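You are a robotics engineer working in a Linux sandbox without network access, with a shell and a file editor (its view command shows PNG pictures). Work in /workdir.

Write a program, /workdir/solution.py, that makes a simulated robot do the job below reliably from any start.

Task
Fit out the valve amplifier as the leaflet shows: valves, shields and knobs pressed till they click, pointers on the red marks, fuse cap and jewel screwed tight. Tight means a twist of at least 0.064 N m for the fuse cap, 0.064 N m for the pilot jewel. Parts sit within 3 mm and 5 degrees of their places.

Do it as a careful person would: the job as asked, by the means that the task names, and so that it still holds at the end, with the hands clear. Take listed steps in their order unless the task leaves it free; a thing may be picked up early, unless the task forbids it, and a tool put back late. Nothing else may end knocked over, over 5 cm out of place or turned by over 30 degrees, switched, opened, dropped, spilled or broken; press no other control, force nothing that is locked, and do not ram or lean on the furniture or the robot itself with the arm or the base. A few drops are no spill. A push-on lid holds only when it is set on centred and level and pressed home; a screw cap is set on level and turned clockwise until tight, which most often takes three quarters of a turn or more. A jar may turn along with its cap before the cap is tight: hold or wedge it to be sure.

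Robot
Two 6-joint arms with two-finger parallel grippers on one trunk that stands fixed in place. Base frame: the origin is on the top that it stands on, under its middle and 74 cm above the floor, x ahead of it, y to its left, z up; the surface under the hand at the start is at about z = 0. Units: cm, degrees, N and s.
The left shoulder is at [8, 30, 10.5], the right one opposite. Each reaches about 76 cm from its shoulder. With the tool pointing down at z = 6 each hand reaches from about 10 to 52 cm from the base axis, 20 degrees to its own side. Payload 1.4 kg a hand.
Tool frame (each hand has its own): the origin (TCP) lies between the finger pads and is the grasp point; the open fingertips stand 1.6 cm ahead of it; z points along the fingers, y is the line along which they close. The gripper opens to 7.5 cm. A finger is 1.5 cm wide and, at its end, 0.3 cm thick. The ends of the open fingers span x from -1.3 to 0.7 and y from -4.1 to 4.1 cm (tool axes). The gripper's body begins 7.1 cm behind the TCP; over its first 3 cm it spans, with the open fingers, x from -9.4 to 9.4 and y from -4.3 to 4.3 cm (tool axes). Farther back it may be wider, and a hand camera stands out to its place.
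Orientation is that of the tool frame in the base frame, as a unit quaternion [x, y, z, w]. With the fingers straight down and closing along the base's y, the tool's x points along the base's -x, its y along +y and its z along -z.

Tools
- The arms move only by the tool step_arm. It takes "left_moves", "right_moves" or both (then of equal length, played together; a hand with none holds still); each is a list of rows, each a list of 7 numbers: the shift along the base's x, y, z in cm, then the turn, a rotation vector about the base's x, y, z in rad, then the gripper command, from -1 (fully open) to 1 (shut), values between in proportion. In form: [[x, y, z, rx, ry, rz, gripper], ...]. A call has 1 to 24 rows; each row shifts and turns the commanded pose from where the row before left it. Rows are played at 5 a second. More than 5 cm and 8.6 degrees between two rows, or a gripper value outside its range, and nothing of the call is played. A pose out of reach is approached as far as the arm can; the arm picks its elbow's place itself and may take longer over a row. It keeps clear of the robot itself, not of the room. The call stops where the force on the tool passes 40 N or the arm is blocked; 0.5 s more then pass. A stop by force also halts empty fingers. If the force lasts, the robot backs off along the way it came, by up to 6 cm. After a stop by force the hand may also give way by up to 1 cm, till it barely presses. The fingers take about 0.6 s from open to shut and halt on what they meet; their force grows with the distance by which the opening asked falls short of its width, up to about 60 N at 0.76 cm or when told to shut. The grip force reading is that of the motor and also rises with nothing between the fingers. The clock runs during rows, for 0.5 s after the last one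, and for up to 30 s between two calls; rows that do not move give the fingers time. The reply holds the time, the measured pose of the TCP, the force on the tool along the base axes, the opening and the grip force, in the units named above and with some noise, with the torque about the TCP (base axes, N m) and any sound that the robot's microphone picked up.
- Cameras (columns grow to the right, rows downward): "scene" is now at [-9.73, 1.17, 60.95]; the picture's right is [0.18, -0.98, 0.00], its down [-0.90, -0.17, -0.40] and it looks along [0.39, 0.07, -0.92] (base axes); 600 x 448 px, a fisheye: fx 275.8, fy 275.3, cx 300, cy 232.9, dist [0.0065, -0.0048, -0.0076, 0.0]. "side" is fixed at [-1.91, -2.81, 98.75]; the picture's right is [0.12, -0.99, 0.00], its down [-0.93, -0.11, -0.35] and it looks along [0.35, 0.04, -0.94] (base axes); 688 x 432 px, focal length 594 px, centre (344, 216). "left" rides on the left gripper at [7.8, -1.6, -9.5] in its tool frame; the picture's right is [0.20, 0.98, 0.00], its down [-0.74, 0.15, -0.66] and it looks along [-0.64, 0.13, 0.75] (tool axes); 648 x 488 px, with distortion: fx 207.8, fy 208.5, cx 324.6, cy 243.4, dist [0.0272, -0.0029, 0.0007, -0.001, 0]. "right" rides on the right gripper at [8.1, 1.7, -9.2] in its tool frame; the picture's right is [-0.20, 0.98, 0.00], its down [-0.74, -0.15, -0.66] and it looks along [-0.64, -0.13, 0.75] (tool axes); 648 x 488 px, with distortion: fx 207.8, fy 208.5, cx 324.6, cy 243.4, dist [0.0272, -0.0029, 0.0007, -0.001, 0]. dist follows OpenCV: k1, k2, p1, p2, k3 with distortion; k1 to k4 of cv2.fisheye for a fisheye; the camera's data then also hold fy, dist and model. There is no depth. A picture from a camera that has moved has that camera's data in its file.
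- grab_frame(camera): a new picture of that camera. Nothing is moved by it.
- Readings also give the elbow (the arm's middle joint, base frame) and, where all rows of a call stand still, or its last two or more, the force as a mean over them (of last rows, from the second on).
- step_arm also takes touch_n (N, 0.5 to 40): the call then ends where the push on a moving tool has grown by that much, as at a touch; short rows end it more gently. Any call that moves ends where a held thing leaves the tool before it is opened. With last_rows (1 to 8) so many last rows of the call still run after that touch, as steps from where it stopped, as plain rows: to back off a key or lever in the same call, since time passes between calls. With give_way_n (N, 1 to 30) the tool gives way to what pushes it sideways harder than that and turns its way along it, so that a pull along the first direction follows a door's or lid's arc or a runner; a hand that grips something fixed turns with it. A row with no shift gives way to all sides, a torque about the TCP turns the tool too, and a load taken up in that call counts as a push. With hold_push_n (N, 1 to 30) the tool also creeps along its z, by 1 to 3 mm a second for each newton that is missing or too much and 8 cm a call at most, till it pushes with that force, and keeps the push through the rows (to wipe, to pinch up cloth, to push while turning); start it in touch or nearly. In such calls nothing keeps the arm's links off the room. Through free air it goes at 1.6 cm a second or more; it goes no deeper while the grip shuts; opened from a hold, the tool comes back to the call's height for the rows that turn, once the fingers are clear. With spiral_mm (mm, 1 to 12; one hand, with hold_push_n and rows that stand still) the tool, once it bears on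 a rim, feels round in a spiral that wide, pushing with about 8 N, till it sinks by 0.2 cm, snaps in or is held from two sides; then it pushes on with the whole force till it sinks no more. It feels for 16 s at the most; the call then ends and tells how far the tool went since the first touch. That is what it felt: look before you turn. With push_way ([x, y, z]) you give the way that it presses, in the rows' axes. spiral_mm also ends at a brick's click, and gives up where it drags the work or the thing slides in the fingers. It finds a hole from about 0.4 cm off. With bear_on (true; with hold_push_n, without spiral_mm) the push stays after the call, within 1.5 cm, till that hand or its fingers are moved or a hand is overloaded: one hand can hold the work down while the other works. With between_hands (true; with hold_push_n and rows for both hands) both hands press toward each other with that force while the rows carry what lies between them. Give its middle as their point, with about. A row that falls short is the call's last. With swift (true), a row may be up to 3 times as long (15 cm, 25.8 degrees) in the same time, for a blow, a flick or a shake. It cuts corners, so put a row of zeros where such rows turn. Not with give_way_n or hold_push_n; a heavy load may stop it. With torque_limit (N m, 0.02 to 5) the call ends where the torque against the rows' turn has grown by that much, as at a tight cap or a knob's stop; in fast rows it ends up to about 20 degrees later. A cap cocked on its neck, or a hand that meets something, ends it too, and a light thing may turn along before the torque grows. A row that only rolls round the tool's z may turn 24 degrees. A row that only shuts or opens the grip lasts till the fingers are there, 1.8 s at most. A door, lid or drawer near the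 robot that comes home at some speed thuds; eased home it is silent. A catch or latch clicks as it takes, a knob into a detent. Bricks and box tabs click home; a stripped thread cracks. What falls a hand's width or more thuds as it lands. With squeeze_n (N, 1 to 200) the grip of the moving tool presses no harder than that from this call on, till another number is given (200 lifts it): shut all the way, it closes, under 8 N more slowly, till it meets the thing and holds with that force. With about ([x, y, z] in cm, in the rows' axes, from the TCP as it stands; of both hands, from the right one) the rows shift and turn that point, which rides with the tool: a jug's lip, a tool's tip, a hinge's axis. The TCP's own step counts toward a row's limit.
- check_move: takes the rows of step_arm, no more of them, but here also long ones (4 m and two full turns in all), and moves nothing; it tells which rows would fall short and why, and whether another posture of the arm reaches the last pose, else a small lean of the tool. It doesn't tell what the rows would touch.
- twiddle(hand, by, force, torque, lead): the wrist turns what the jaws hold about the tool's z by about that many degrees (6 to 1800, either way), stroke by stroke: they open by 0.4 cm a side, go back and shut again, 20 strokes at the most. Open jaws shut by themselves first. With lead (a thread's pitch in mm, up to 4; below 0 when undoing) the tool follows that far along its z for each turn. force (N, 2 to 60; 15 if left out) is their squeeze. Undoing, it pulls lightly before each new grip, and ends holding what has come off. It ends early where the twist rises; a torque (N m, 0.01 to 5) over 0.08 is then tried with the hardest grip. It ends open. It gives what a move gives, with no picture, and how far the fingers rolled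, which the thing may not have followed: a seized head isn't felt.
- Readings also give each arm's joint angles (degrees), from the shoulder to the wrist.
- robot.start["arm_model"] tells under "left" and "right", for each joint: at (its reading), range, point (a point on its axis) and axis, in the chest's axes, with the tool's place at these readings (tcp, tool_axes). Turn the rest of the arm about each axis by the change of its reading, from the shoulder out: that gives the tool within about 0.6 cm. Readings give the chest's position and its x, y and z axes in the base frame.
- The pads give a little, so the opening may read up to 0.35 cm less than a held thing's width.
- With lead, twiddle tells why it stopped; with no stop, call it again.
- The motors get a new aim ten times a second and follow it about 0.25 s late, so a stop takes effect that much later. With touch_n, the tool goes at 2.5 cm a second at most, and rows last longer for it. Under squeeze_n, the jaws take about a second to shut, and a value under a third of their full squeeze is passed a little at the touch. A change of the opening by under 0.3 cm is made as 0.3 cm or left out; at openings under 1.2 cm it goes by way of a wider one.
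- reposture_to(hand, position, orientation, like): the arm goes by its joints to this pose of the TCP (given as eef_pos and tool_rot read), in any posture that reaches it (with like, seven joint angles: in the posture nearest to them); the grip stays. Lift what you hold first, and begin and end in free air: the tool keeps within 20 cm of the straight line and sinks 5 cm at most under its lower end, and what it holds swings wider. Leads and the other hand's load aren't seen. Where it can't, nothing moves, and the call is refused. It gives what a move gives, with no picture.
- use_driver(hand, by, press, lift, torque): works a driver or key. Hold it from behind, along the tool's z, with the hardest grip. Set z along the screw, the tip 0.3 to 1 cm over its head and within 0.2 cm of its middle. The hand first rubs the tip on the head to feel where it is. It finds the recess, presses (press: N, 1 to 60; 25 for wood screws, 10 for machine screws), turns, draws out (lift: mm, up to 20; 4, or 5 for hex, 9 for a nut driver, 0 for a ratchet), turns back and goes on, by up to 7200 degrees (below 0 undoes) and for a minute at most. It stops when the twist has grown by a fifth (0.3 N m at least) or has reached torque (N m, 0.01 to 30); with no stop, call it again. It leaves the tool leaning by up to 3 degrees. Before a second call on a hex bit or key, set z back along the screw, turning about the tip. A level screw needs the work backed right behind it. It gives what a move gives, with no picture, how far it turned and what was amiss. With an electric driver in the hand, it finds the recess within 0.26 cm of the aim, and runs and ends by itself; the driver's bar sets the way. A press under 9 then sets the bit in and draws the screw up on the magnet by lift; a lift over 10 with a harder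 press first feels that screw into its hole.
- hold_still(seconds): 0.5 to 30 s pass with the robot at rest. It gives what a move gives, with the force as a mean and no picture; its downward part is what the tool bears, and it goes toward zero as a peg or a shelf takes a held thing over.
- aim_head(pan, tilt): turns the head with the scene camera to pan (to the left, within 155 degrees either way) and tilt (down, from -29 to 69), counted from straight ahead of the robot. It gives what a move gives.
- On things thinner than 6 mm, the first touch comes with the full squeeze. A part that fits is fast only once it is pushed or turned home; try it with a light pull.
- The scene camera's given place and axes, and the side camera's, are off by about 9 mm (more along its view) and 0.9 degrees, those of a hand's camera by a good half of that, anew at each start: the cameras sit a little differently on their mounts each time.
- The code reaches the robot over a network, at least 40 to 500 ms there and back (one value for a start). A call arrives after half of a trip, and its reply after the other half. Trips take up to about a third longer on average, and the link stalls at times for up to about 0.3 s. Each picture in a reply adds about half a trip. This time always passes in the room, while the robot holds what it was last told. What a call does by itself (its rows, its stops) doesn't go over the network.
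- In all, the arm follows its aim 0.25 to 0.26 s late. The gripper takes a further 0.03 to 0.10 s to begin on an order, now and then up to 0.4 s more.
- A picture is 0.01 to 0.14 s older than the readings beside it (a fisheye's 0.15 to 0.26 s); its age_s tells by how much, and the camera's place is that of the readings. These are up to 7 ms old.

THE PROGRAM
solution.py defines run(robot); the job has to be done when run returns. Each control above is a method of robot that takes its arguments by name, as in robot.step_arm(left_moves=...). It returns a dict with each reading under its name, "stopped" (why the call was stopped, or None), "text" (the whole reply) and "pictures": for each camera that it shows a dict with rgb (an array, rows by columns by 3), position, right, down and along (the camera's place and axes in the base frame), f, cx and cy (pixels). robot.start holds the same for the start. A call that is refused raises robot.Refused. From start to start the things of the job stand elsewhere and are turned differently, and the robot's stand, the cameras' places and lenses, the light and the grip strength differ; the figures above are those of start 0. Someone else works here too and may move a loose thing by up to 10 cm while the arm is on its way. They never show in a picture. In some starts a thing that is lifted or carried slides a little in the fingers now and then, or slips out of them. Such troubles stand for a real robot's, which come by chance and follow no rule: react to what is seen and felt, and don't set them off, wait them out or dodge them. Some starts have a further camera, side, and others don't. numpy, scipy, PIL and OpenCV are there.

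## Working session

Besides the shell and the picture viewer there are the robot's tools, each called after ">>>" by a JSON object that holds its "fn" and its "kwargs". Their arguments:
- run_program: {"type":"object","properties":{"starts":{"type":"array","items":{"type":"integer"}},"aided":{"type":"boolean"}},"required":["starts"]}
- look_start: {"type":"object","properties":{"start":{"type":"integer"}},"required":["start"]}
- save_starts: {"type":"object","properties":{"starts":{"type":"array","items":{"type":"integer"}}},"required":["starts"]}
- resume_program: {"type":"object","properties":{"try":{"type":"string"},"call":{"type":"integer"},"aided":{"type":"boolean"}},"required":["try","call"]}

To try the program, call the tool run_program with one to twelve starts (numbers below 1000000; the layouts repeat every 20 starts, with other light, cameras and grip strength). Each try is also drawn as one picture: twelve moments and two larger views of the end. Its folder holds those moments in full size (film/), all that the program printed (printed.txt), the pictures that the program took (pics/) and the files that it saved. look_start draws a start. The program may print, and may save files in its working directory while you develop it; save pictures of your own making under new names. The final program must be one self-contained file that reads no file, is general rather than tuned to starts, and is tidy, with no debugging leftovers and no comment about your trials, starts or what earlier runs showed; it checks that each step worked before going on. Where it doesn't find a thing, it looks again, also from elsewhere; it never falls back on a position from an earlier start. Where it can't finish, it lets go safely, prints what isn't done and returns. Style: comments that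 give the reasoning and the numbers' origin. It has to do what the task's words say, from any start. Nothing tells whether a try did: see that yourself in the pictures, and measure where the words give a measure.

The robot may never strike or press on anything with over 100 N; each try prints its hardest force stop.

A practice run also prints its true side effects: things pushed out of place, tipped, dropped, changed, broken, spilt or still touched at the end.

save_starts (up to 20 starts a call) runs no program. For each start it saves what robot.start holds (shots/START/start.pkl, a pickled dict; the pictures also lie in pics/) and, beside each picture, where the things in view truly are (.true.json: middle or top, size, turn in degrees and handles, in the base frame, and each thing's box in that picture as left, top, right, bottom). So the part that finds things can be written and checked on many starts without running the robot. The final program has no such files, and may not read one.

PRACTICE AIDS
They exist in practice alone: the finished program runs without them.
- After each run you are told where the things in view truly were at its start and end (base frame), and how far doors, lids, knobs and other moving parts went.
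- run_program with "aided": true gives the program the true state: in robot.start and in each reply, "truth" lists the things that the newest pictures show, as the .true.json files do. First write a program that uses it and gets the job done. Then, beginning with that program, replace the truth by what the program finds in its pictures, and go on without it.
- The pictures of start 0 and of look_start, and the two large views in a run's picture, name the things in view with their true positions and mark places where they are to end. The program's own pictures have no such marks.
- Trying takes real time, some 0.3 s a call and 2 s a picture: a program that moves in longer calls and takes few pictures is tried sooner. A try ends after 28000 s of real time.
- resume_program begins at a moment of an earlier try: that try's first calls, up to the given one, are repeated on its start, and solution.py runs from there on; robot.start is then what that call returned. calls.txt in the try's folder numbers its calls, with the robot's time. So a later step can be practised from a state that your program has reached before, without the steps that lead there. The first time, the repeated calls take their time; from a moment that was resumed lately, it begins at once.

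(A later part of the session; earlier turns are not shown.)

```bash
cd /workdir; cat dev/dbg.py dev/x1.py dev/build.py; cat tmp/mont.py tmp/vis.py
```

```text
import pickle, traceback, time
np.set_printoptions(precision=2,suppress=True,linewidth=200)
OUT=open('out.txt','w');LOG=[]
KINDS={'rectifier valve':RECTIFIER,'power valve':POWER,'preamp valve':PREAMP,'valve shield':SHIELD,'mains fuse':FUSE,'fuse cap':CAP,'pilot jewel':JEWEL,'pointer knob':KNOB}
NOM={'rectifier valve':[(2,24.5)],'power valve':[(8.5,24.5),(8.5,31)],'preamp valve':[(9,-23.5-5*k) for k in range(3)],'valve shield':[(1.5,-21.5-6.2*k) for k in range(3)]}
class D: clock=0;truth=None;T=None;n=0;last={};job=None;reply=None
def P(*a): print('%5.0f'%D.clock,*a,file=OUT,flush=True)
def true_chassis(truth):
    t=truth[0];c=np.array(t['centre'][:2]);a=t['yaw']+90;num=den=0
    for t in truth[1:]:
        if t['name'] not in NOM: continue
        p=(np.array(t['centre'][:2])-c)@yaw(a)[:2,:2];n=min(map(np.array,NOM[t['name']]),key=lambda n:np.linalg.norm(n-p))
        num+=n[0]*p[1]-n[1]*p[0];den+=n@n
    return pose([*c,PANEL_HEIGHT],yaw(a+np.degrees(num/(den or 1))))
def things(truth):
    out=[]
    for t in truth or []:
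        if t['name'] in KINDS:
            k=KINDS[t['name']];p=carry(inverse(D.T),t['centre'])-UP*k.length/2;a=wrap(t['yaw']+90-heading_of(D.T))
            if k is KNOB: p=p-yaw(a)[:,0]*.4
            out.append((k,p,a,t['tilt']))
    return out
def nearest(kind,p):
    c=[t for t in things(D.truth) if t[0] is kind]
    return min(c,key=lambda t:np.linalg.norm(t[1]-p)) if c else None
class Spy:
    def __init__(s,r): s.r=r;s.start=r.start;s.Refused=r.Refused
    def __getattr__(s,n):
        def f(**k):
            r=getattr(s.r,n)(**k);D.n+=1;D.clock=r.get('clock',D.clock)
            if n=='grab_frame': D.truth=r.get('truth');D.pic=k['camera']
            else: D.reply=r
            x=[l for l in r['text'].splitlines() if not l.startswith(('left_','right_','clock','chest','head','left joints','right joints'))]
            if (x or r['stopped']) and n!='grab_frame': P('   !',D.n,n,r['stopped'],x)
            return r
        return f
_look=Hand.look
def look(self):
    v=_look(self);v.n=D.n;v.side=self.side
    LOG.append(dict(what='view',n=D.n,side=self.side,given=v.given,frame=v.frame,marks=v.marks,fingers=v.fingers,truth=[(k.name,p,a,t) for k,p,a,t in things(D.truth)] if D.T is not None else None,posts=D.job.obstacles.table(()),clock=D.clock))
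    return v
Hand.look=look
_settle=Hand.settle
def settle(self,goal,within,tries=4):
    n=D.n;_settle(self,goal,within,tries);P('    settle x%d'%(D.n-n),step_between(goal,self.true())[:3],'lead',self.lead)
Hand.settle=settle
def debug(self,tag,*a):
    if tag=='press':
        h,n,seat=a;P('    press',n,(h.true()@h.held)[:3,3]-[*seat,0],h.force,h.width,h.sounds);return
    views,kind,found,hide,expected=a
    sc=[kind.shape.score(v,found[None],hide)[0] for v in views];t=nearest(kind,found[:3,3]) if D.T is not None else None
    P('  ',tag,D.n,'marks',[v.marks for v in views],'score',np.array(sc),'at',found[:3,3],'moved',found[:3,3]-expected[:3,3],'tilt %.1f'%np.degrees(np.arccos(min(found[2,2],1))),'yaw %.1f'%heading_of(found),
      *(('| err',found[:3,3]-t[1],'tilt',t[3],'yaw %.1f'%t[2]) if t else ()))
    LOG.append(dict(what=tag,views=[v.n for v in views],kind=kind.name,found=found,expected=expected,truth=t and t[1:],hands=[(h.side,h.true(),h.held,h.width) for h in self.hands]))
Job.debug=debug
_plan=Job.plan
def plan(self,part,seat):
    r=_plan(self,part,seat);P(' plan',r[0].side,r[1],part.frame[:3,3]);return r
Job.plan=plan
def begin(robot):
    if 'truth' in robot.start: D.T=true_chassis(robot.start['truth'])
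    D.job=Job(Spy(robot));return D.job
def finish():
    pickle.dump(LOG,open('log.pkl','wb'))


def find_parts(views,sign):
    D.job.robot.grab_frame(camera='scene');seen=things(D.truth)
    for l in LOG[-3:]:
        for n,p,a,t in l['truth']:
            k=[k for k in KINDS.values() if k.name==n][0]
            if not any(np.linalg.norm(p-s[1])<1 for s in seen): seen.append((k,p,a,t))
    LOG.append(dict(what='survey',views=[v.n for v in views],truth=[(k.name,p,a,t) for k,p,a,t in seen]))
    P('survey',[v.marks for v in views],len(seen))
    return [Part(k,standing(p,p[2],a)) for k,p,a,t in seen if p[1]*sign>16]
def tighten(self,kind,seat):
    hand=self.hands[seat[1]<0];hand.other.step_back();tilt,heads=self.screwing_arc(hand,kind,seat);P('arc',tilt,heads[0],heads[-1])
    def tool(z,h): return standing(seat,z,h)@kind.grip(tilt)
    hand.opening=kind.opening();over=kind.length-kind.tips
    hand.travel(tool(kind.rest+over+2,heads[0]));v=hand.look();t=nearest(kind,np.array([*seat,0]));P('before',t[1:]);z=t[1][2]
    hand.settle(tool(z+over+.6,heads[0]),.1);hand.look();hand.slide(tool(z,heads[0]))
    mode=D.mode;sq=15;hits=0
    for k in range(22):
        hand.grip(0,sq);push=.4 if k<3 and mode%2 else 0
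        path=[hand.need_joints(tool(z-push,h)) for h in heads];m=[]
        if mode<2:
            for i in range(1,9,2): hand.play_joints(path[i:i+2]);m.append(hand.moment[2])
        else:
            hand.play_joints(path[1:],torque_limit=.1);m.append(hand.moment[2])
        stop=hand.stopped;f=hand.force;w=hand.width;hd=heading_of(hand.true()@inverse(kind.grip(tilt)))
        hand.grip(kind.opening());v=hand.look();t=nearest(kind,np.array([*seat,0]))
        P('stroke',k,'sq',sq,'mz',np.array(m),'F',f,'w',w,'left %.1f'%(hd-heads[-1]),stop,'truth',t and t[1:])
        if not t or t[3]>20: break
        if k and abs(wrap(t[2]-ya))<25: hits+=1;sq=min(60,sq+12)
        ya=t[2];z=t[1][2]
        if hits>(2 if mode%2 else 4) or any('crack' in s for s in hand.sounds): break
        hand.move([hand.need_joints(tool(z,h)) for h in heads[::-1] if h>=hd-4]+[hand.need_joints(tool(z,heads[0]))])
    hand.slide(raised(hand.true(),over+1.5));self.mark(seat,kind,standing(seat,z,0))
Job.tighten=tighten
def run(robot):
    try:
        job=begin(robot);job.prepare();code=int(round(robot.start['head pan, tilt'][1]*10));D.mode=code%4;late=code//4%3>0;P('mode',D.mode,'late',late)
        for i,(kind,seat) in enumerate(STEPS):
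            if late and i<9:
                if kind is not PREAMP: job.mark(seat,kind,standing(seat,kind.home,0))
                continue
            P('==',kind.name,seat,'call',D.n)
            try: job.fit(kind,seat)
            except Failed as e:
                P('FAILED',e)
                for h in job.hands:
                    if h.part: h.slide(raised(h.true(),1));job.park(h)
        for h in job.hands: h.step_back()
    except Exception: P(traceback.format_exc())
    finally: finish()
import sys,textwrap,glob
src=''.join(open(f).read() for f in sorted(glob.glob('/workdir/dev/p[0-9]_*.py')))
src=src.replace('@PRINT@','\n'.join(textwrap.wrap(open('/workdir/tmp/print.txt').read(),96)))
open('/workdir/dev/lib.py','w').write(src)
extra=''.join(open(f).read() for f in sys.argv[1:])
open('/workdir/solution.py','w').write((src+extra).rstrip()+'\n')
import cv2,numpy as np,sys
def mont(files,out,cols=2,rot=True,scale=1,crop=None,label=True):
    ims=[]
    for f in files:
        a=cv2.imread(f) if isinstance(f,str) else f
        if crop: a=a[crop[1]:crop[3],crop[0]:crop[2]]
        if rot: a=a[::-1,::-1].copy()
        if scale!=1: a=cv2.resize(a,None,fx=scale,fy=scale,interpolation=cv2.INTER_CUBIC if scale>1 else cv2.INTER_AREA)
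        if label and isinstance(f,str): cv2.putText(a,f.split('/')[-1][:-4],(4,14),0,0.5,(0,255,0),1)
        ims.append(a)
    H=max(i.shape[0] for i in ims);W=max(i.shape[1] for i in ims)
    ims=[cv2.copyMakeBorder(i,0,H-i.shape[0],0,W-i.shape[1],0) for i in ims]
    while len(ims)%cols: ims.append(ims[0]*0)
    cv2.imwrite(out,np.vstack([np.hstack(ims[i:i+cols]) for i in range(0,len(ims),cols)]))
import sys,pickle;sys.path.insert(0,'dev');sys.path.insert(0,'tmp')
from lib import *
from mont import mont
np.set_printoptions(precision=2,suppress=True,linewidth=200)
def draw(v,S,T,size=300,text='',**hid):
    p,u,n,sh,shown=S.outline(v,T[None],**hid);u=u[0];c=(u.min(0)+u.max(0))/2;half=max((u.max(0)-u.min(0)).max()*.65,18);k=size/(2*half)
    M=np.array([[-k,0,size/2+k*c[0]],[0,-k,size/2+k*c[1]]]);a=cv2.warpAffine(v.rgb,M,(size,size),flags=cv2.INTER_CUBIC)
    a=(255*(np.clip(a,0,255)/255)**.65).astype(np.uint8)[...,::-1].copy()
    for q,s in zip(u@M[:,:2].T+M[:,2],shown[0]): cv2.circle(a,(int(q[0]*16),int(q[1]*16)),20,(0,255,0) if s else (0,0,255),-1,cv2.LINE_AA,4)
    cv2.putText(a,text,(2,12),0,.42,(0,255,255),1);return a
def oldview(l):
    v=View(l['pic']);v.frame=inverse(l['chassis'])@l['frame'];v.marks=l['marks'];return v
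```

```bash
cd /workdir; for s in 0 1 2 3 5 6 7 11 16; do echo "=== $s"; grep -E "mode|arc|before|stroke|crack|FAILED" runs/010_start$s/out.txt | cut -c1-210 | grep -v "^.*!.*stops so far" | sed 's/array//g'; done | head -150
```

```text
=== 0
   68 mode 2 late True
  202 FAILED the fuse cap doesn't go into its seat
  310 arc 25 63.10263923845609 3.102639238456092
  314 before (([ -2.19, -12.14,   0.53]), np.float64(-89.02695034861358), 0)
  328 stroke 0 sq 15 mz [0.09] F [-2.3 -3.4 -0.2] w 2.04 left 1.2 None truth (([ -2.19, -12.14,   0.53]), np.float64(-148.02695034861358), 0)
  339 stroke 1 sq 15 mz [0.13] F [-3.  -4.2  0.4] w 2.04 left 1.3 None truth (([ -2.19, -12.14,   0.53]), np.float64(152.97304965138642), 0)
  350 stroke 2 sq 15 mz [0.14] F [ 0.6 -0.7  0.7] w 2.04 left 1.1 None truth (([ -2.19, -12.14,   0.43]), np.float64(93.97304965138642), 0)
  361 stroke 3 sq 15 mz [0.12] F [-1.  -4.1 -0.6] w 2.06 left 1.1 None truth (([ -2.19, -12.14,   0.43]), np.float64(29.97304965138639), 0)
  372 stroke 4 sq 15 mz [0.1] F [-2.1 -2.2  0.7] w 2.04 left 1.3 None truth (([ -2.19, -12.14,   0.43]), np.float64(-31.02695034861361), 0)
  383 stroke 5 sq 15 mz [0.07] F [-2.2 -3.4  0.9] w 2.03 left 1.3 None truth (([ -2.19, -12.14,   0.43]), np.float64(-93.02695034861358), 0)
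  395 stroke 6 sq 15 mz [0.14] F [ 0.6 -0.2  0.8] w 2.0 left 1.2 None truth (([ -2.19, -12.14,   0.43]), np.float64(-160.02695034861358), 0)
  406 stroke 7 sq 15 mz [0.09] F [-1.5 -4.   0.4] w 2.0 left 1.4 None truth (([ -2.19, -12.14,   0.33]), np.float64(138.97304965138642), 0)
  417 stroke 8 sq 15 mz [-0.12] F [ 0.5  1.9 -0.8] w 2.09 left 4.9 stopped in row 8 (right hand): the torque grew by the amount asked; the commanded pose is now the measured one truth (([ -2.19, -12.14,   
  426 stroke 9 sq 15 mz [-0.11] F [-0.3 -0.6  0.2] w 2.09 left 39.9 stopped in row 4 (right hand): the torque grew by the amount asked; the commanded pose is now the measured one truth (([ -2.19, -12.14,  
  434 stroke 10 sq 27 mz [-0.05] F [ 0.  -1.3  0.6] w 2.07 left 45.4 stopped in row 3 (right hand): the torque grew by the amount asked; the commanded pose is now the measured one truth (([ -2.19, -12.14, 
  442 stroke 11 sq 39 mz [-0.01] F [-0.4 -0.1  0.7] w 2.06 left 45.8 stopped in row 3 (right hand): the torque grew by the amount asked; the commanded pose is now the measured one truth (([ -2.19, -12.14, 
  448 stroke 12 sq 51 mz [-0.16] F [-0.6  0.1 -0.4] w 2.04 left 57.2 stopped in row 2 (right hand): the torque grew by the amount asked; the commanded pose is now the measured one truth (([ -2.19, -12.14, 
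  454 stroke 13 sq 60 mz [-0.1] F [0.1 0.  0. ] w 2.04 left 58.6 stopped in row 2 (right hand): the torque grew by the amount asked; the commanded pose is now the measured one truth (([ -2.19, -12.14,   0.
=== 1
   62 mode 0 late False
  693 arc 15 -7.189294387493362 -67.18929438749336
  695 before (([-2.18, 12.26,  1.13]), np.float64(17.484952519561006), 0)
  709 stroke 0 sq 15 mz [0.07 0.1  0.08 0.11] F [-1.4  0.3  0.3] w 2.02 left 0.2 None truth (([-2.18, 12.26,  1.13]), np.float64(-42.515047480438994), 0)
  720 stroke 1 sq 15 mz [0.05 0.08 0.08 0.05] F [-2.1  0.7  0.1] w 2.02 left 0.4 None truth (([-2.18, 12.26,  1.13]), np.float64(-101.51504748043897), 0)
  730 stroke 2 sq 15 mz [0.07 0.04 0.08 0.09] F [ 0.6 -1.2  1.2] w 2.02 left 0.3 None truth (([-2.18, 12.26,  1.03]), np.float64(-161.51504748043897), 0)
  742 stroke 3 sq 15 mz [0.07 0.07 0.08 0.1 ] F [-1.3  0.1 -0.5] w 2.02 left 0.4 None truth (([-2.18, 12.26,  1.03]), np.float64(138.48495251956103), 0)
  752 stroke 4 sq 15 mz [0.05 0.06 0.05 0.05] F [ 1.8 -0.9  2.1] w 2.02 left 0.6 None truth (([-2.18, 12.26,  1.03]), np.float64(79.48495251956103), 0)
  763 stroke 5 sq 15 mz [0.02 0.1  0.07 0.11] F [-4.1  1.   0.3] w 2.02 left 0.8 None truth (([-2.18, 12.26,  1.03]), np.float64(19.484952519561006), 0)
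  774 stroke 6 sq 15 mz [0.07 0.1  0.1  0.04] F [-3.4 -0.2  0.3] w 2.02 left 0.4 None truth (([-2.18, 12.26,  1.03]), np.float64(-39.515047480438994), 0)
  785 stroke 7 sq 15 mz [0.12 0.07 0.11 0.09] F [-3.8  2.1  1. ] w 2.02 left 0.4 None truth (([-2.18, 12.26,  0.93]), np.float64(-99.51504748043897), 0)
  796 stroke 8 sq 15 mz [0.07 0.08 0.05 0.08] F [ 0.2 -1.8  0.1] w 2.02 left 0.6 None truth (([-2.18, 12.26,  0.93]), np.float64(-158.51504748043897), 0)
  807 stroke 9 sq 15 mz [0.05 0.12 0.06 0.04] F [ 1.5 -1.6  0.6] w 2.02 left 0.6 None truth (([-2.18, 12.26,  0.93]), np.float64(141.48495251956103), 0)
  818 stroke 10 sq 15 mz [0.09 0.04 0.1  0.05] F [-1.9  0.7  0. ] w 2.02 left 0.6 None truth (([-2.18, 12.26,  0.93]), np.float64(81.48495251956103), 0)
  828 stroke 11 sq 15 mz [0.09 0.04 0.12 0.14] F [ 0.2 -1.5  0.4] w 2.02 left 0.8 None truth (([-2.18, 12.26,  0.93]), np.float64(23.484952519561006), 0)
  839 stroke 12 sq 15 mz [0.27 0.27 0.23 0.27] F [-0.6 -1.5  1.1] w 2.02 left 1.9 None truth (([-2.18, 12.26,  0.93]), np.float64(19.484952519561006), 0)
  850 stroke 13 sq 27 mz [0.33 0.39 0.28 0.37] F [-2.7 -1.1  0.4] w 1.99 left 2.3 None truth (([-2.18, 12.26,  0.93]), np.float64(19.484952519561006), 0)
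  860 stroke 14 sq 39 mz [0.36 0.41 0.3  0.39] F [-1.2 -0.2  0.1] w 1.99 left 2.7 None truth (([-2.18, 12.26,  0.93]), np.float64(19.484952519561006), 0)
  870 stroke 15 sq 51 mz [0.42 0.49 0.39 0.6 ] F [-2.5 -1.3  0.1] w 1.98 left 3.4 None truth (([-2.18, 12.26,  0.93]), np.float64(18.484952519561006), 0)
  880 stroke 16 sq 60 mz [0.57 0.71 0.64 0.8 ] F [-5.6 -0.6 -0.5] w 1.96 left 4.7 None truth (([-2.18, 12.26,  0.93]), np.float64(18.484952519561006), 0)
  955 arc 25 57.98400147194315 -2.0159985280568478
  959 before (([ -2.22, -12.15,   0.53]), np.float64(-35.515047480438994), 0)
  974 stroke 0 sq 15 mz [0.1  0.13 0.1  0.13] F [-2.1 -3.2 -1.9] w 2.02 left 0.7 None truth (([ -2.22, -12.15,   0.53]), np.float64(-93.51504748043897), 0)
  985 stroke 1 sq 15 mz [0.13 0.13 0.23 0.21] F [-1.1 -1.   0.8] w 2.06 left 1.3 None truth (([ -2.22, -12.15,   0.53]), np.float64(-155.51504748043897), 0)
  995 stroke 2 sq 15 mz [0.13 0.08 0.12 0.09] F [-4.3 -5.5  0.2] w 2.06 left 1.0 None truth (([ -2.22, -12.15,   0.43]), np.float64(146.48495251956103), 0)
 1006 stroke 3 sq 15 mz [0.09 0.12 0.13 0.09] F [-2.6 -5.  -0.2] w 2.06 left 0.8 None truth (([ -2.22, -12.15,   0.43]), np.float64(85.48495251956103), 0)
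 1017 stroke 4 sq 15 mz [0.18 0.18 0.18 0.18] F [-0.7 -1.3  1. ] w 2.06 left 1.4 None truth (([ -2.22, -12.15,   0.43]), np.float64(21.484952519561006), 0)
 1028 stroke 5 sq 15 mz [0.09 0.11 0.14 0.11] F [-2.8 -2.6  0.3] w 2.04 left 1.0 None truth (([ -2.22, -12.15,   0.43]), np.float64(-39.515047480438994), 0)
 1038 stroke 6 sq 15 mz [0.19 0.22 0.22 0.14] F [-1.7 -1.5  0.2] w 2.02 left 1.2 None truth (([ -2.22, -12.15,   0.43]), np.float64(-98.51504748043897), 0)
 1050 stroke 7 sq 15 mz [0.13 0.11 0.21 0.12] F [-2.7 -3.6 -0.3] w 2.04 left 1.3 None truth (([ -2.22, -12.15,   0.33]), np.float64(-157.51504748043897), 0)
 1061 stroke 8 sq 15 mz [0.22 0.33 0.05 0.2 ] F [-3.  -2.6  0.4] w 2.07 left 1.5 None truth (([ -2.22, -12.15,   0.33]), np.float64(174.48495251956103), 0)
 1072 stroke 9 sq 15 mz [0.22 0.31 0.06 0.22] F [-3.3 -3.5 -0.1] w 2.06 left 1.3 None truth (([ -2.22, -12.15,   0.33]), np.float64(143.48495251956103), 0)
 1083 stroke 10 sq 15 mz [0.16 0.21 0.18 0.2 ] F [-2.9 -3.  -0.1] w 2.08 left 1.0 None truth (([ -2.22, -12.15,   0.33]), np.float64(94.48495251956103), 0)
 1094 stroke 11 sq 15 mz [0.07 0.1  0.18 0.24] F [-3.6 -4.5  0.2] w 2.1 left 1.6 None truth (([ -2.22, -12.15,   0.33]), np.float64(58.484952519561006), 0)
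 1104 stroke 12 sq 15 mz [0.1  0.18 0.11 0.17] F [-2.3 -4.4  0.4] w 2.08 left 1.4 None truth (([ -2.22, -12.15,   0.33]), np.float64(-3.5150474804389944), 0)
 1115 stroke 13 sq 15 mz [0.23 0.15 0.22 0.26] F [-3.6 -3.9  0.3] w 2.04 left 2.0 None truth (([ -2.22, -12.15,   0.33]), np.float64(-35.515047480438994), 0)
 1127 stroke 14 sq 15 mz [0.1  0.3  0.11 0.22] F [-3.  -3.5 -0.1] w 2.06 left 1.5 None truth (([ -2.22, -12.15,   0.33]), np.float64(-35.515047480438994), 0)
 1137 stroke 15 sq 27 mz [0.08 0.33 0.22 0.29] F [-1.4 -2.8  1.8] w 2.04 left 2.3 None truth (([ -2.22, -12.15,   0.33]), np.float64(-35.515047480438994), 0)
 1147 stroke 16 sq 39 mz [0.14 0.45 0.21 0.25] F [-2.6 -3.8  0.4] w 2.06 left 1.9 None truth (([ -2.22, -12.15,   0.33]), np.float64(-35.515047480438994), 0)
 1157 stroke 17 sq 51 mz [0.46 0.54 0.22 0.37] F [-2.9 -3.6  0.6] w 2.02 left 2.3 None truth (([ -2.22, -12.15,   0.33]), np.float64(-35.515047480438994), 0)
 1167 stroke 18 sq 60 mz [0.58 0.55 0.38 0.67] F [-3.2 -6.  -2.1] w 1.96 left 3.8 None truth (([ -2.22, -12.15,   0.33]), np.float64(-35.515047480438994), 0)
=== 2
   62 mode 2 late True
  143 arc 15 -3.7967126333786823 -63.79671263337868
  144 before (([-2.25, 12.19,  1.13]), np.float64(-18.75616354565659), 0)
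  156 stroke 0 sq 15 mz [0.08] F [-4.4  1.5  0.5] w 2.0 left 0.5 None truth (([-2.25, 12.19,  1.13]), np.float64(-77.75616354565659), 0)
  165 stroke 1 sq 15 mz [0.04] F [ 1.  -0.8  1.1] w 2.0 left 0.4 None truth (([-2.25, 12.19,  1.13]), np.float64(-137.7561635456566), 0)
  175 stroke 2 sq 15 mz [0.07] F [-2.1  1.  -0.1] w 2.0 left 0.5 None truth (([-2.25, 12.19,  1.03]), np.float64(163.2438364543434), 0)
  185 stroke 3 sq 15 mz [0.07] F [-0.6  0.   0.2] w 2.0 left 0.5 None truth (([-2.25, 12.19,  1.03]), np.float64(103.24383645434341), 0)
  195 stroke 4 sq 15 mz [0.05] F [-2.1  1.4  0.3] w 2.0 left 0.5 None truth (([-2.25, 12.19,  1.03]), np.float64(43.24383645434341), 0)
  206 stroke 5 sq 15 mz [0.08] F [-1.8 -1.8  0.3] w 2.0 left 0.4 None truth (([-2.25, 12.19,  1.03]), np.float64(-16.75616354565659), 0)
  215 stroke 6 sq 15 mz [0.08] F [-1.2 -1.1  0.8] w 2.0 left 0.4 None truth (([-2.25, 12.19,  1.03]), np.float64(-76.75616354565659), 0)
  225 stroke 7 sq 15 mz [0.06] F [-4.   1.1 -0.6] w 2.0 left 0.3 None truth (([-2.25, 12.19,  0.93]), np.float64(-136.7561635456566), 0)
  235 stroke 8 sq 15 mz [0.09] F [-1.8  0.9  0.4] w 2.0 left 0.4 None truth (([-2.25, 12.19,  0.93]), np.float64(163.2438364543434), 0)
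  245 stroke 9 sq 15 mz [0.07] F [-0.7 -0.6 -0.6] w 2.0 left 0.4 None truth (([-2.25, 12.19,  0.93]), np.float64(103.24383645434341), 0)
  255 stroke 10 sq 15 mz [0.06] F [-1.1 -1.8 -0.3] w 2.0 left 0.4 None truth (([-2.25, 12.19,  0.93]), np.float64(43.24383645434341), 0)
  265 stroke 11 sq 15 mz [0.01] F [0.3 0.  0.1] w 2.0 left 3.0 stopped in row 8 (left hand): the torque grew by the amount asked; the commanded pose is now the measured one truth (([-2.25, 12.19,  0.93]), 
  274 stroke 12 sq 15 mz [-0.13] F [0.1 1.4 0.6] w 2.02 left 53.4 stopped in row 3 (left hand): the torque grew by the amount asked; the commanded pose is now the measured one truth (([-2.25, 12.19,  0.93]
  280 stroke 13 sq 27 mz [-0.12] F [-0.5  0.5 -0.2] w 2.0 left 55.4 stopped in row 3 (left hand): the torque grew by the amount asked; the commanded pose is now the measured one truth (([-2.25, 12.19,  0.9
  286 stroke 14 sq 39 mz [-0.01] F [-0.3 -0.2  0.9] w 1.98 left 55.9 stopped in row 2 (left hand): the torque grew by the amount asked; the commanded pose is now the measured one truth (([-2.25, 12.19,  0.
  291 stroke 15 sq 51 mz [0.] F [-1.   0.2  0.4] w 1.98 left 57.5 stopped in row 3 (left hand): the torque grew by the amount asked; the commanded pose is now the measured one truth (([-2.25, 12.19,  0.93]
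  296 stroke 16 sq 60 mz [0.03] F [-1.5  0.   0.1] w 1.98 left 56.1 stopped in row 3 (left hand): the torque grew by the amount asked; the commanded pose is now the measured one truth (([-2.25, 12.19,  0.9
  361 arc 25 60.444216834690046 0.4442168346900459
  365 before (([ -2.25, -12.21,   0.53]), np.float64(-85.75616354565659), 0)
  379 stroke 0 sq 15 mz [0.07] F [-3.5 -4.4 -0.8] w 2.02 left 0.5 None truth (([ -2.25, -12.21,   0.53]), np.float64(-143.7561635456566), 0)
  389 stroke 1 sq 15 mz [0.07] F [-1.8 -3.2  0.2] w 2.02 left 0.6 None truth (([ -2.25, -12.21,   0.53]), np.float64(158.2438364543434), 0)
  399 stroke 2 sq 15 mz [0.06] F [-2.6 -3.2 -0.6] w 2.02 left 0.4 None truth (([ -2.25, -12.21,   0.43]), np.float64(100.24383645434341), 0)
  409 stroke 3 sq 15 mz [0.09] F [-2.7 -3.2 -0.1] w 2.0 left 0.8 None truth (([ -2.25, -12.21,   0.43]), np.float64(44.24383645434341), 0)
  419 stroke 4 sq 15 mz [0.09] F [-3.3 -2.6  0.1] w 2.0 left 0.5 None truth (([ -2.25, -12.21,   0.43]), np.float64(-14.756163545656591), 0)
  430 stroke 5 sq 15 mz [0.09] F [-1.  -1.5  0.3] w 2.0 left 1.0 None truth (([ -2.25, -12.21,   0.43]), np.float64(-74.75616354565659), 0)
  440 stroke 6 sq 15 mz [0.09] F [0.4 0.  0.1] w 2.0 left 1.0 None truth (([ -2.25, -12.21,   0.43]), np.float64(-133.7561635456566), 0)
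  450 stroke 7 sq 15 mz [0.07] F [-1.1 -1.2 -0.9] w 2.0 left 0.6 None truth (([ -2.25, -12.21,   0.33]), np.float64(167.2438364543434), 0)
  458 stroke 8 sq 15 mz [-0.02] F [-1.5 -2.4  0.2] w 2.0 left 58.6 stopped in row 2 (right hand): the torque grew by the amount asked; the commanded pose is now the measured one truth (([ -2.25, -12.21,   
  464 stroke 9 sq 27 mz [-0.06] F [-1.6 -0.5 -0.5] w 2.02 left 44.2 stopped in row 3 (right hand): the torque grew by the amount asked; the commanded pose is now the measured one truth (([ -2.25, -12.21,  
  470 stroke 10 sq 39 mz [-0.13] F [-1.5  0.   0.6] w 2.05 left 57.7 stopped in row 2 (right hand): the torque grew by the amount asked; the commanded pose is now the measured one truth (([ -2.25, -12.21, 
  476 stroke 11 sq 51 mz [-0.19] F [-1.3  0.1 -0.2] w 2.05 left 58.2 stopped in row 2 (right hand): the torque grew by the amount asked; the commanded pose is now the measured one truth (([ -2.25, -12.21, 
  481 stroke 12 sq 60 mz [-0.22] F [-1.8 -0.8 -0.3] w 2.05 left 58.6 stopped in row 2 (right hand): the torque grew by the amount asked; the commanded pose is now the measured one truth (([ -2.25, -12.21, 
=== 3
   66 mode 0 late False
  692 arc 15 -4.374993369694224 -64.37499336969422
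  693 before (([-2.2 , 12.2 ,  1.13]), np.float64(-22.0), 0)
  709 stroke 0 sq 15 mz [0.05 0.04 0.07 0.08] F [-3.5  0.9 -0.6] w 2.01 left 0.5 None truth (([-2.2 , 12.2 ,  1.13]), np.float64(-80.0), 0)
  721 stroke 1 sq 15 mz [0.09 0.1  0.09 0.07] F [-1.6 -0.2 -0.6] w 2.01 left 0.7 None truth (([-2.2 , 12.2 ,  1.13]), np.float64(-139.0), 0)
  732 stroke 2 sq 15 mz [ 0.08 -0.02  0.06  0.05] F [-1.   0.9 -0.2] w 2.01 left 0.7 None truth (([-2.2 , 12.2 ,  1.03]), np.float64(162.0), 0)
  745 stroke 3 sq 15 mz [0.11 0.11 0.13 0.11] F [-2.9 -0.2  1.2] w 2.01 left 0.6 None truth (([-2.2 , 12.2 ,  1.03]), np.float64(103.0), 0)
  757 stroke 4 sq 15 mz [0.11 0.1  0.04 0.11] F [-3.5  1.9  0.2] w 2.01 left 0.7 None truth (([-2.2 , 12.2 ,  1.03]), np.float64(42.0), 0)
  769 stroke 5 sq 15 mz [0.1  0.13 0.02 0.05] F [-2.4  1.4  0.2] w 2.01 left 0.6 None truth (([-2.2 , 12.2 ,  1.03]), np.float64(-17.0), 0)
  781 stroke 6 sq 15 mz [0.11 0.1  0.06 0.09] F [-0.3 -0.7  0. ] w 2.01 left 0.6 None truth (([-2.2 , 12.2 ,  1.03]), np.float64(-76.0), 0)
  792 stroke 7 sq 15 mz [0.08 0.1  0.15 0.1 ] F [ 0.4 -1.3  0.9] w 2.01 left 0.6 None truth (([-2.2 , 12.2 ,  0.93]), np.float64(-136.0), 0)
  804 stroke 8 sq 15 mz [0.09 0.09 0.05 0.07] F [-1.3 -0.7  0.6] w 2.02 left 0.5 None truth (([-2.2 , 12.2 ,  0.93]), np.float64(164.0), 0)
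  816 stroke 9 sq 15 mz [0.09 0.06 0.08 0.07] F [ 0.  -0.2  1.3] w 2.01 left 0.4 None truth (([-2.2 , 12.2 ,  0.93]), np.float64(104.0), 0)
  828 stroke 10 sq 15 mz [0.11 0.05 0.07 0.08] F [1.  0.  0.8] w 2.01 left 0.6 None truth (([-2.2 , 12.2 ,  0.93]), np.float64(45.0), 0)
  840 stroke 11 sq 15 mz [0.09 0.11 0.07 0.21] F [-4.7  1.4 -0.4] w 2.02 left 0.9 None truth (([-2.2 , 12.2 ,  0.93]), np.float64(-14.0), 0)
  852 stroke 12 sq 15 mz [0.25 0.24 0.3  0.18] F [-1.7 -1.9 -0.7] w 2.02 left 0.8 None truth (([-2.2 , 12.2 ,  0.93]), np.float64(-22.0), 0)
  863 stroke 13 sq 27 mz [0.37 0.29 0.31 0.26] F [-2.   1.4 -0.3] w 2.01 left 1.7 None truth (([-2.2 , 12.2 ,  0.93]), np.float64(-22.0), 0)
  874 stroke 14 sq 39 mz [0.47 0.35 0.57 0.36] F [-0.9 -0.3 -1.2] w 1.97 left 2.3 None truth (([-2.2 , 12.2 ,  0.93]), np.float64(-22.0), 0)
  885 stroke 15 sq 51 mz [0.7  0.38 0.61 0.44] F [-3.   0.  -2.3] w 1.97 left 2.8 None truth (([-2.2 , 12.2 ,  0.93]), np.float64(-22.0), 0)
  896 stroke 16 sq 60 mz [0.58 0.41 0.61 0.68] F [-4.4  0.2 -0.2] w 1.97 left 3.3 None truth (([-2.2 , 12.2 ,  0.93]), np.float64(-22.0), 0)
  959 arc 25 61.84169438798108 1.8416943879810788
  963 before (([ -2.2 , -12.2 ,   0.53]), np.float64(-67.0), 0)
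  979 stroke 0 sq 15 mz [0.11 0.12 0.09 0.14] F [-4.3 -4.4 -0.3] w 2.01 left 0.7 None truth (([ -2.2 , -12.2 ,   0.53]), np.float64(-127.0), 0)
  991 stroke 1 sq 15 mz [0.1  0.08 0.14 0.12] F [-3.4 -4.8  0.1] w 2.02 left 0.4 None truth (([ -2.2 , -12.2 ,   0.53]), np.float64(173.0), 0)
 1002 stroke 2 sq 15 mz [0.11 0.1  0.11 0.1 ] F [-0.3 -0.2 -0.2] w 2.02 left 0.6 None truth (([ -2.2 , -12.2 ,   0.43]), np.float64(113.0), 0)
 1014 stroke 3 sq 15 mz [0.12 0.1  0.14 0.12] F [-3.  -3.7 -0.1] w 2.02 left 0.4 None truth (([ -2.2 , -12.2 ,   0.43]), np.float64(51.0), 0)
 1026 stroke 4 sq 15 mz [0.1  0.09 0.14 0.12] F [-1.5 -1.5  0.4] w 2.01 left 0.6 None truth (([ -2.2 , -12.2 ,   0.43]), np.float64(-10.0), 0)
 1038 stroke 5 sq 15 mz [0.09 0.1  0.12 0.11] F [-1.7 -3.1  0.2] w 2.01 left 0.6 None truth (([ -2.2 , -12.2 ,   0.43]), np.float64(-71.0), 0)
 1050 stroke 6 sq 15 mz [0.1  0.09 0.15 0.12] F [-2.2 -3.   0.8] w 2.01 left 0.4 None truth (([ -2.2 , -12.2 ,   0.43]), np.float64(-132.0), 0)
 1062 stroke 7 sq 15 mz [0.12 0.09 0.1  0.12] F [-1.4 -2.4 -0.1] w 2.01 left 0.7 None truth (([ -2.2 , -12.2 ,   0.33]), np.float64(168.0), 0)
 1074 stroke 8 sq 15 mz [0.16 0.21 0.17 0.16] F [-2.2 -3.5 -0.8] w 2.01 left 0.7 None truth (([ -2.2 , -12.2 ,   0.33]), np.float64(107.0), 0)
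 1086 stroke 9 sq 15 mz [0.14 0.14 0.13 0.13] F [-3.  -3.3  0.2] w 2.01 left 0.9 None truth (([ -2.2 , -12.2 ,   0.33]), np.float64(46.0), 0)
 1098 stroke 10 sq 15 mz [0.13 0.12 0.16 0.1 ] F [-1.6 -1.8  0.4] w 2.01 left 0.9 None truth (([ -2.2 , -12.2 ,   0.33]), np.float64(-13.0), 0)
 1109 stroke 11 sq 15 mz [0.14 0.18 0.12 0.29] F [-3.7 -3.8  0.3] w 2.02 left 1.3 None truth (([ -2.2 , -12.2 ,   0.33]), np.float64(-66.0), 0)
 1121 stroke 12 sq 15 mz [0.14 0.22 0.22 0.14] F [-1.2 -2.7  0.2] w 2.02 left 1.4 None truth (([ -2.2 , -12.2 ,   0.33]), np.float64(-66.0), 0)
 1132 stroke 13 sq 27 mz [0.22 0.38 0.27 0.37] F [-2.  -2.5 -0.3] w 2.01 left 1.9 None truth (([ -2.2 , -12.2 ,   0.33]), np.float64(-66.0), 0)
 1144 stroke 14 sq 39 mz [0.27 0.44 0.29 0.39] F [-2.5 -3.5 -0.5] w 1.99 left 2.8 None truth (([ -2.2 , -12.2 ,   0.33]), np.float64(-66.0), 0)
 1155 stroke 15 sq 51 mz [0.33 0.52 0.36 0.55] F [-0.2  0.2  1.5] w 1.96 left 2.9 None truth (([ -2.2 , -12.2 ,   0.33]), np.float64(-66.0), 0)
 1166 stroke 16 sq 60 mz [0.31 0.49 0.49 0.59] F [-2.8 -5.4 -0.1] w 1.96 left 3.0 None truth (([ -2.2 , -12.2 ,   0.33]), np.float64(-66.0), 0)
=== 5
   67 mode 1 late True
  193 arc 15 -14.379403850959449 -74.37940385095945
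  196 before (([-2.21, 12.15,  1.13]), np.float64(-107.5195627063199), 0)
  216 stroke 0 sq 15 mz [0.09 0.1  0.11 0.08] F [-2.4  1.4  0.4] w 2.04 left 0.3 None truth (([-2.21, 12.15,  1.13]), np.float64(-167.5195627063199), 0)
  227 stroke 1 sq 15 mz [0.09 0.11 0.07 0.12] F [-3.6  3.1  0.5] w 2.04 left 0.1 None truth (([-2.21, 12.15,  1.13]), np.float64(134.4804372936801), 0)
  239 stroke 2 sq 15 mz [0.05 0.08 0.1  0.09] F [-2.9  1.1  0.3] w 2.02 left 0.2 None truth (([-2.21, 12.15,  1.03]), np.float64(74.4804372936801), 0)
  251 stroke 3 sq 15 mz [0.07 0.11 0.08 0.15] F [-0.4 -2.3  1.6] w 2.04 left -0.1 None truth (([-2.21, 12.15,  1.03]), np.float64(14.480437293680126), 0)
  262 stroke 4 sq 15 mz [0.09 0.12 0.1  0.09] F [ 0.4 -0.4 -1.1] w 2.02 left 0.0 None truth (([-2.21, 12.15,  1.03]), np.float64(-44.519562706319874), 0)
  274 stroke 5 sq 15 mz [0.09 0.12 0.08 0.09] F [-1.5  1.4 -0.1] w 2.02 left 0.0 None truth (([-2.21, 12.15,  1.03]), np.float64(-104.5195627063199), 0)
  285 stroke 6 sq 15 mz [0.13 0.11 0.09 0.06] F [-1.5 -1.2  0. ] w 2.04 left 0.0 None truth (([-2.21, 12.15,  1.03]), np.float64(-163.5195627063199), 0)
  297 stroke 7 sq 15 mz [0.1  0.07 0.09 0.1 ] F [-2.3  2.1 -0.3] w 2.02 left -0.1 None truth (([-2.21, 12.15,  0.93]), np.float64(137.4804372936801), 0)
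  309 stroke 8 sq 15 mz [0.09 0.09 0.11 0.09] F [-2.5 -0.4  0.3] w 2.02 left -0.2 None truth (([-2.21, 12.15,  0.93]), np.float64(78.4804372936801), 0)
```

```bash
cd /workdir
awk '/== fuse /,/== pilot/' runs/010_start0/out.txt | grep -v settle | cut -c1-200 | head -40; echo; awk '/== fuse \(/,/== fuse cap/' runs/010_start7/out.txt | grep -v settle | cut -c1-200 | head -30
```

```text
   68 == fuse (-2.2, 12.2) call 38
   68  plan left 25 [ 1.97 31.04 -5.42]
   72    sight 40 marks [0] score [0.53] at [ 1.86 31.06 -5.41] moved [-0.11  0.02  0.01] tilt 0.0 yaw -0.0 | err [-0.11  0.02  0.01] tilt 0 yaw -0.0
   79    sight 44 marks [0] score [0.78] at [ 1.87 31.02 -5.45] moved [ 0.01 -0.05 -0.04] tilt 0.0 yaw -0.0 | err [-0.1  -0.02 -0.03] tilt 0 yaw -0.0
   84    grasped 47 marks [0] score [0.16] at [ 1.88 30.97 -5.44] moved [ 0.01 -0.05  0.01] tilt 0.1 yaw 7.4 | err [-0.09  0.03 -0.02] tilt 0 yaw -2.0
   96    measure 52 marks [48, 47] score [0.79 0.57] at [-2.51 12.08  2.93] moved [ 0.21 -0.12 -0.09] tilt 0.6 yaw -31.1 | err [-0.    0.02  0.05] tilt 1 yaw -41.0
  104    measure 57 marks [48, 47] score [0.48 0.57] at [-2.32 12.07  1.87] moved [-0.01  0.01 -0.02] tilt 1.2 yaw -31.4 | err [-0.02  0.01 -0.01] tilt 1 yaw -42.0
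  109    measure 61 marks [48, 47] score [0.66 0.6 ] at [-2.2  12.18  2.02] moved [-0.    0.01 -0.01] tilt 0.3 yaw -31.1 | err [ 0.    0.02 -0.06] tilt 0 yaw -41.0
  113    measure 64 marks [48, 45] score [-0.08  0.42] at [-2.06 12.18 -0.04] moved [ 0.03 -0.    0.01] tilt 0.3 yaw -30.9 | err [ 0.15 -0.08 -0.02] tilt 0 yaw -42.0
  118    check 68 marks [48, 46] score [0.33 0.4 ] at [-2.14 12.21 -0.  ] moved [ 0.06  0.01 -0.  ] tilt 0.0 yaw 0.0 | err [ 0.07 -0.05  0.02] tilt 0 yaw -42.0
  118 == fuse cap (-2.2, 12.2) call 68
  118  plan left 20 [-5.71 30.01 -5.37]
  124    sight 70 marks [0] score [0.83] at [-5.72 30.28 -5.43] moved [-0.01  0.28 -0.06] tilt 0.0 yaw -0.0 | err [-0.01  0.28 -0.06] tilt 0 yaw -0.0
  129    sight 73 marks [0] score [0.77] at [-5.73 30.15 -5.42] moved [-0.01 -0.13  0.01] tilt 0.0 yaw -0.0 | err [-0.02  0.14 -0.05] tilt 0 yaw -0.0
  134    grasped 76 marks [0] score [0.52] at [-5.7  30.08 -5.39] moved [ 0.03 -0.07  0.03] tilt 0.0 yaw 7.3 | err [ 0.01  0.17 -0.02] tilt 1 yaw -1.0
  144    measure 81 marks [36, 47] score [0.2 0.5] at [-2.23 12.17  4.99] moved [ 0.03  0.03 -0.01] tilt 0.9 yaw -31.1 | err [-0.03  0.    0.06] tilt 1 yaw -39.0
  152    measure 86 marks [34, 47] score [0.19 0.48] at [-2.23 12.04  3.47] moved [-0.02 -0.01  0.03] tilt 0.6 yaw -31.2 | err [-0.02  0.08  0.04] tilt 1 yaw -39.0
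  160    measure 91 marks [35, 47] score [0.14 0.58] at [-2.2  12.18  3.48] moved [-0.01  0.    0.01] tilt 0.3 yaw -31.2 | err [-0.09  0.02  0.05] tilt 1 yaw -39.0
  163    measure 94 marks [34, 46] score [0.31 0.33] at [-2.15 12.19  1.63] moved [ 0.04 -0.03 -0.04] tilt 1.0 yaw -31.1 | err [0.06 0.02 0.  ] tilt 0 yaw -39.0
  171    measure 99 marks [38, 47] score [0.11 0.55] at [-2.26 12.14  3.4 ] moved [-0.03  0.02  0.03] tilt 0.4 yaw -31.0 | err [-0.05  0.08  0.07] tilt 1 yaw -39.0
  175    measure 102 marks [36, 48] score [0.25 0.31] at [-2.15 12.15  1.65] moved [ 0.03 -0.02 -0.03] tilt 0.4 yaw -30.7 | err [ 0.06 -0.01  0.02] tilt 1 yaw -39.0
  181    measure 106 marks [37, 47] score [0.2  0.54] at [-2.26 12.21  3.45] moved [-0.06  0.03  0.05] tilt 0.2 yaw -30.9 | err [-0.06  0.05  0.12] tilt 2 yaw -39.0
  185    measure 109 marks [37, 47] score [0.31 0.36] at [-2.12 12.24  1.67] moved [ 0.06 -0.03 -0.04] tilt 0.9 yaw -30.5 | err [-0.01 -0.03  0.04] tilt 1 yaw -39.0
  191    measure 113 marks [34, 47] score [0.11 0.55] at [-2.22 12.09  3.38] moved [-0.04  0.01  0.03] tilt 0.1 yaw -31.3 | err [-0.02  0.02  0.05] tilt 2 yaw -39.0
  194    measure 116 marks [36, 47] score [0.12 0.51] at [-2.21 12.18  3.46] moved [-0.02  0.01  0.01] tilt 0.2 yaw -30.1 | err [-0.11  0.01  0.03] tilt 2 yaw -38.0
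  198    measure 119 marks [37, 47] score [0.23 0.34] at [-2.12 12.17  1.66] moved [ 0.04 -0.02 -0.04] tilt 0.3 yaw -30.1 | err [-0.01  0.    0.03] tilt 1 yaw -38.0
  202 FAILED the fuse cap doesn't go into its seat
  221 == pilot jewel (-2.2, -12.2) call 127

   78 == fuse (-2.2, 12.2) call 38
   78  plan left 25 [ 1.99 31.08 -5.42]
   83    sight 40 marks [0] score [0.58] at [ 1.77 30.96 -5.43] moved [-0.22 -0.12 -0.01] tilt 0.0 yaw -0.1 | err [-0.22 -0.12 -0.01] tilt 0 yaw -0.1
   88    sight 43 marks [0] score [0.82] at [ 1.76 30.93 -5.45] moved [-0.   -0.03 -0.03] tilt 0.0 yaw -0.1 | err [-0.23 -0.15 -0.03] tilt 0 yaw -0.1
   94    grasped 46 marks [0] score [0.04] at [ 1.75 31.01 -5.44] moved [-0.01  0.07  0.02] tilt 0.1 yaw 8.4 | err [-0.24 -0.07 -0.02] tilt 0 yaw -1.1
  110    measure 52 marks [40, 46] score [0.78 0.35] at [-1.97 12.13  3.1 ] moved [ 0.24 -0.12 -0.15] tilt 8.7 yaw -38.0 | err [ 0.13 -0.11 -0.08] tilt 1 yaw -49.1
  119    measure 57 marks [38, 43] score [0.35 0.37] at [-2.43 12.21  1.88] moved [-0.08  0.05  0.02] tilt 1.2 yaw -38.9 | err [ 0.28 -0.2  -0.  ] tilt 9 yaw -50.1
  128    measure 62 marks [38, 43] score [0.31 0.28] at [-2.15 12.14  2.07] moved [ 0.   -0.01 -0.02] tilt 0.9 yaw -39.0 | err [ 0.25 -0.19 -0.01] tilt 10 yaw -50.1
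  132    measure 65 marks [40, 34] score [-0.01 -0.08] at [-1.93 12.06  0.4 ] moved [-0.09  0.07  0.04] tilt 1.4 yaw -38.5 | err [ 0.37 -0.28  0.02] tilt 6 yaw -51.1
  139    measure 69 marks [38, 41] score [0.23 0.43] at [-2.3  12.16  1.7 ] moved [ 0.01  0.01 -0.15] tilt 0.1 yaw -39.0 | err [ 0.31 -0.26 -0.18] tilt 5 yaw -52.1
  147    measure 74 marks [36, 43] score [0.22 0.48] at [-2.02 12.23  1.86] moved [ 0.01 -0.01 -0.03] tilt 0.3 yaw -38.3 | err [ 0.29 -0.2  -0.22] tilt 5 yaw -51.1
  156    measure 79 marks [38, 43] score [0.25 0.43] at [-2.27 12.39  1.88] moved [ 0.03 -0.02 -0.03] tilt 0.4 yaw -38.6 | err [ 0.34 -0.23 -0.2 ] tilt 4 yaw -52.1
  165    measure 84 marks [37, 43] score [0.25 0.4 ] at [-2.28 12.31  2.01] moved [-0.    0.    0.01] tilt 0.1 yaw -38.5 | err [ 0.33 -0.22 -0.17] tilt 5 yaw -52.1
  169    measure 87 marks [37, 34] score [0.13 0.2 ] at [-1.67 11.91  0.11] moved [ 0.07 -0.01  0.04] tilt 1.8 yaw -38.5 | err [ 0.53 -0.33 -0.17] tilt 1 yaw -52.1
  180    measure 93 marks [36, 43] score [0.32 0.29] at [-2.08 12.49  1.87] moved [ 0.06 -0.03 -0.03] tilt 0.3 yaw -38.4 | err [ 0.54 -0.33 -0.21] tilt 1 yaw -52.1
  189    measure 98 marks [35, 42] score [0.28 0.33] at [-2.27 12.3   1.91] moved [ 0.   -0.    0.01] tilt 0.4 yaw -38.6 | err [ 0.54 -0.31 -0.17] tilt 1 yaw -52.1
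  196    measure 102 marks [35, 43] score [0.27 0.3 ] at [-2.14 12.22  1.85] moved [ 0.01 -0.02 -0.01] tilt 0.3 yaw -38.6 | err [ 0.58 -0.4  -0.23] tilt 1 yaw -52.1
  200    measure 105 marks [36, 33] score [0.04 0.44] at [-1.62 11.89 -0.1 ] moved [0.01 0.05 0.01] tilt 1.6 yaw -38.5 | err [ 0.68 -0.34 -0.18] tilt 1 yaw -52.1
  211    measure 111 marks [35, 42] score [0.01 0.37] at [-2.33 12.33  1.75] moved [-0.04 -0.02 -0.02] tilt 1.3 yaw -38.7 | err [ 0.58 -0.28 -0.23] tilt 1 yaw -53.1
  220    measure 116 marks [36, 42] score [0.27 0.4 ] at [-2.15 12.21  1.85] moved [ 0.02 -0.01 -0.  ] tilt 0.3 yaw -38.8 | err [ 0.56 -0.41 -0.23] tilt 1 yaw -53.1
  224    measure 119 marks [37, 33] score [0.07 0.33] at [-1.63 11.89 -0.08] moved [-0.03  0.06  0.02] tilt 2.0 yaw -38.5 | err [ 0.67 -0.34 -0.16] tilt 3 yaw -52.1
  228 FAILED the fuse doesn't go into its seat
  250 == fuse cap (-2.2, 12.2) call 128
```

```bash
cd /workdir; ls runs/010_start7 runs/010_start7/pics | head -24; ls runs/010_start7/pics | wc -l; head -c 700 runs/010_start7/pics/003_left.json; echo; head -8 runs/010_start7/calls.txt | cut -c1-200; du -sh runs; df -h . | tail -1
```

```text
runs/010_start7:
calls.txt
film
film.png
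log.pkl
out.txt
pics
printed.txt
solution.py

runs/010_start7/pics:
000_left.json
000_left.png
000_right.json
000_right.png
000_scene.json
000_scene.png
000_side.json
000_side.png
005_scene.json
005_scene.png
007_left.json
007_left.png
010_left.json
342

1 2.0 s step_arm
2 4.1 s step_arm
3 5.7 s aim_head
4 6.2 s grab_frame
5 11.2 s step_arm
6 11.6 s grab_frame
7 14.9 s step_arm
8 15.4 s grab_frame
1.3G	runs
/dev/vda        252G  2.8G   79G   4% /head: cannot open 'runs/010_start7/pics/003_left.json' for reading: No such file or directory
```

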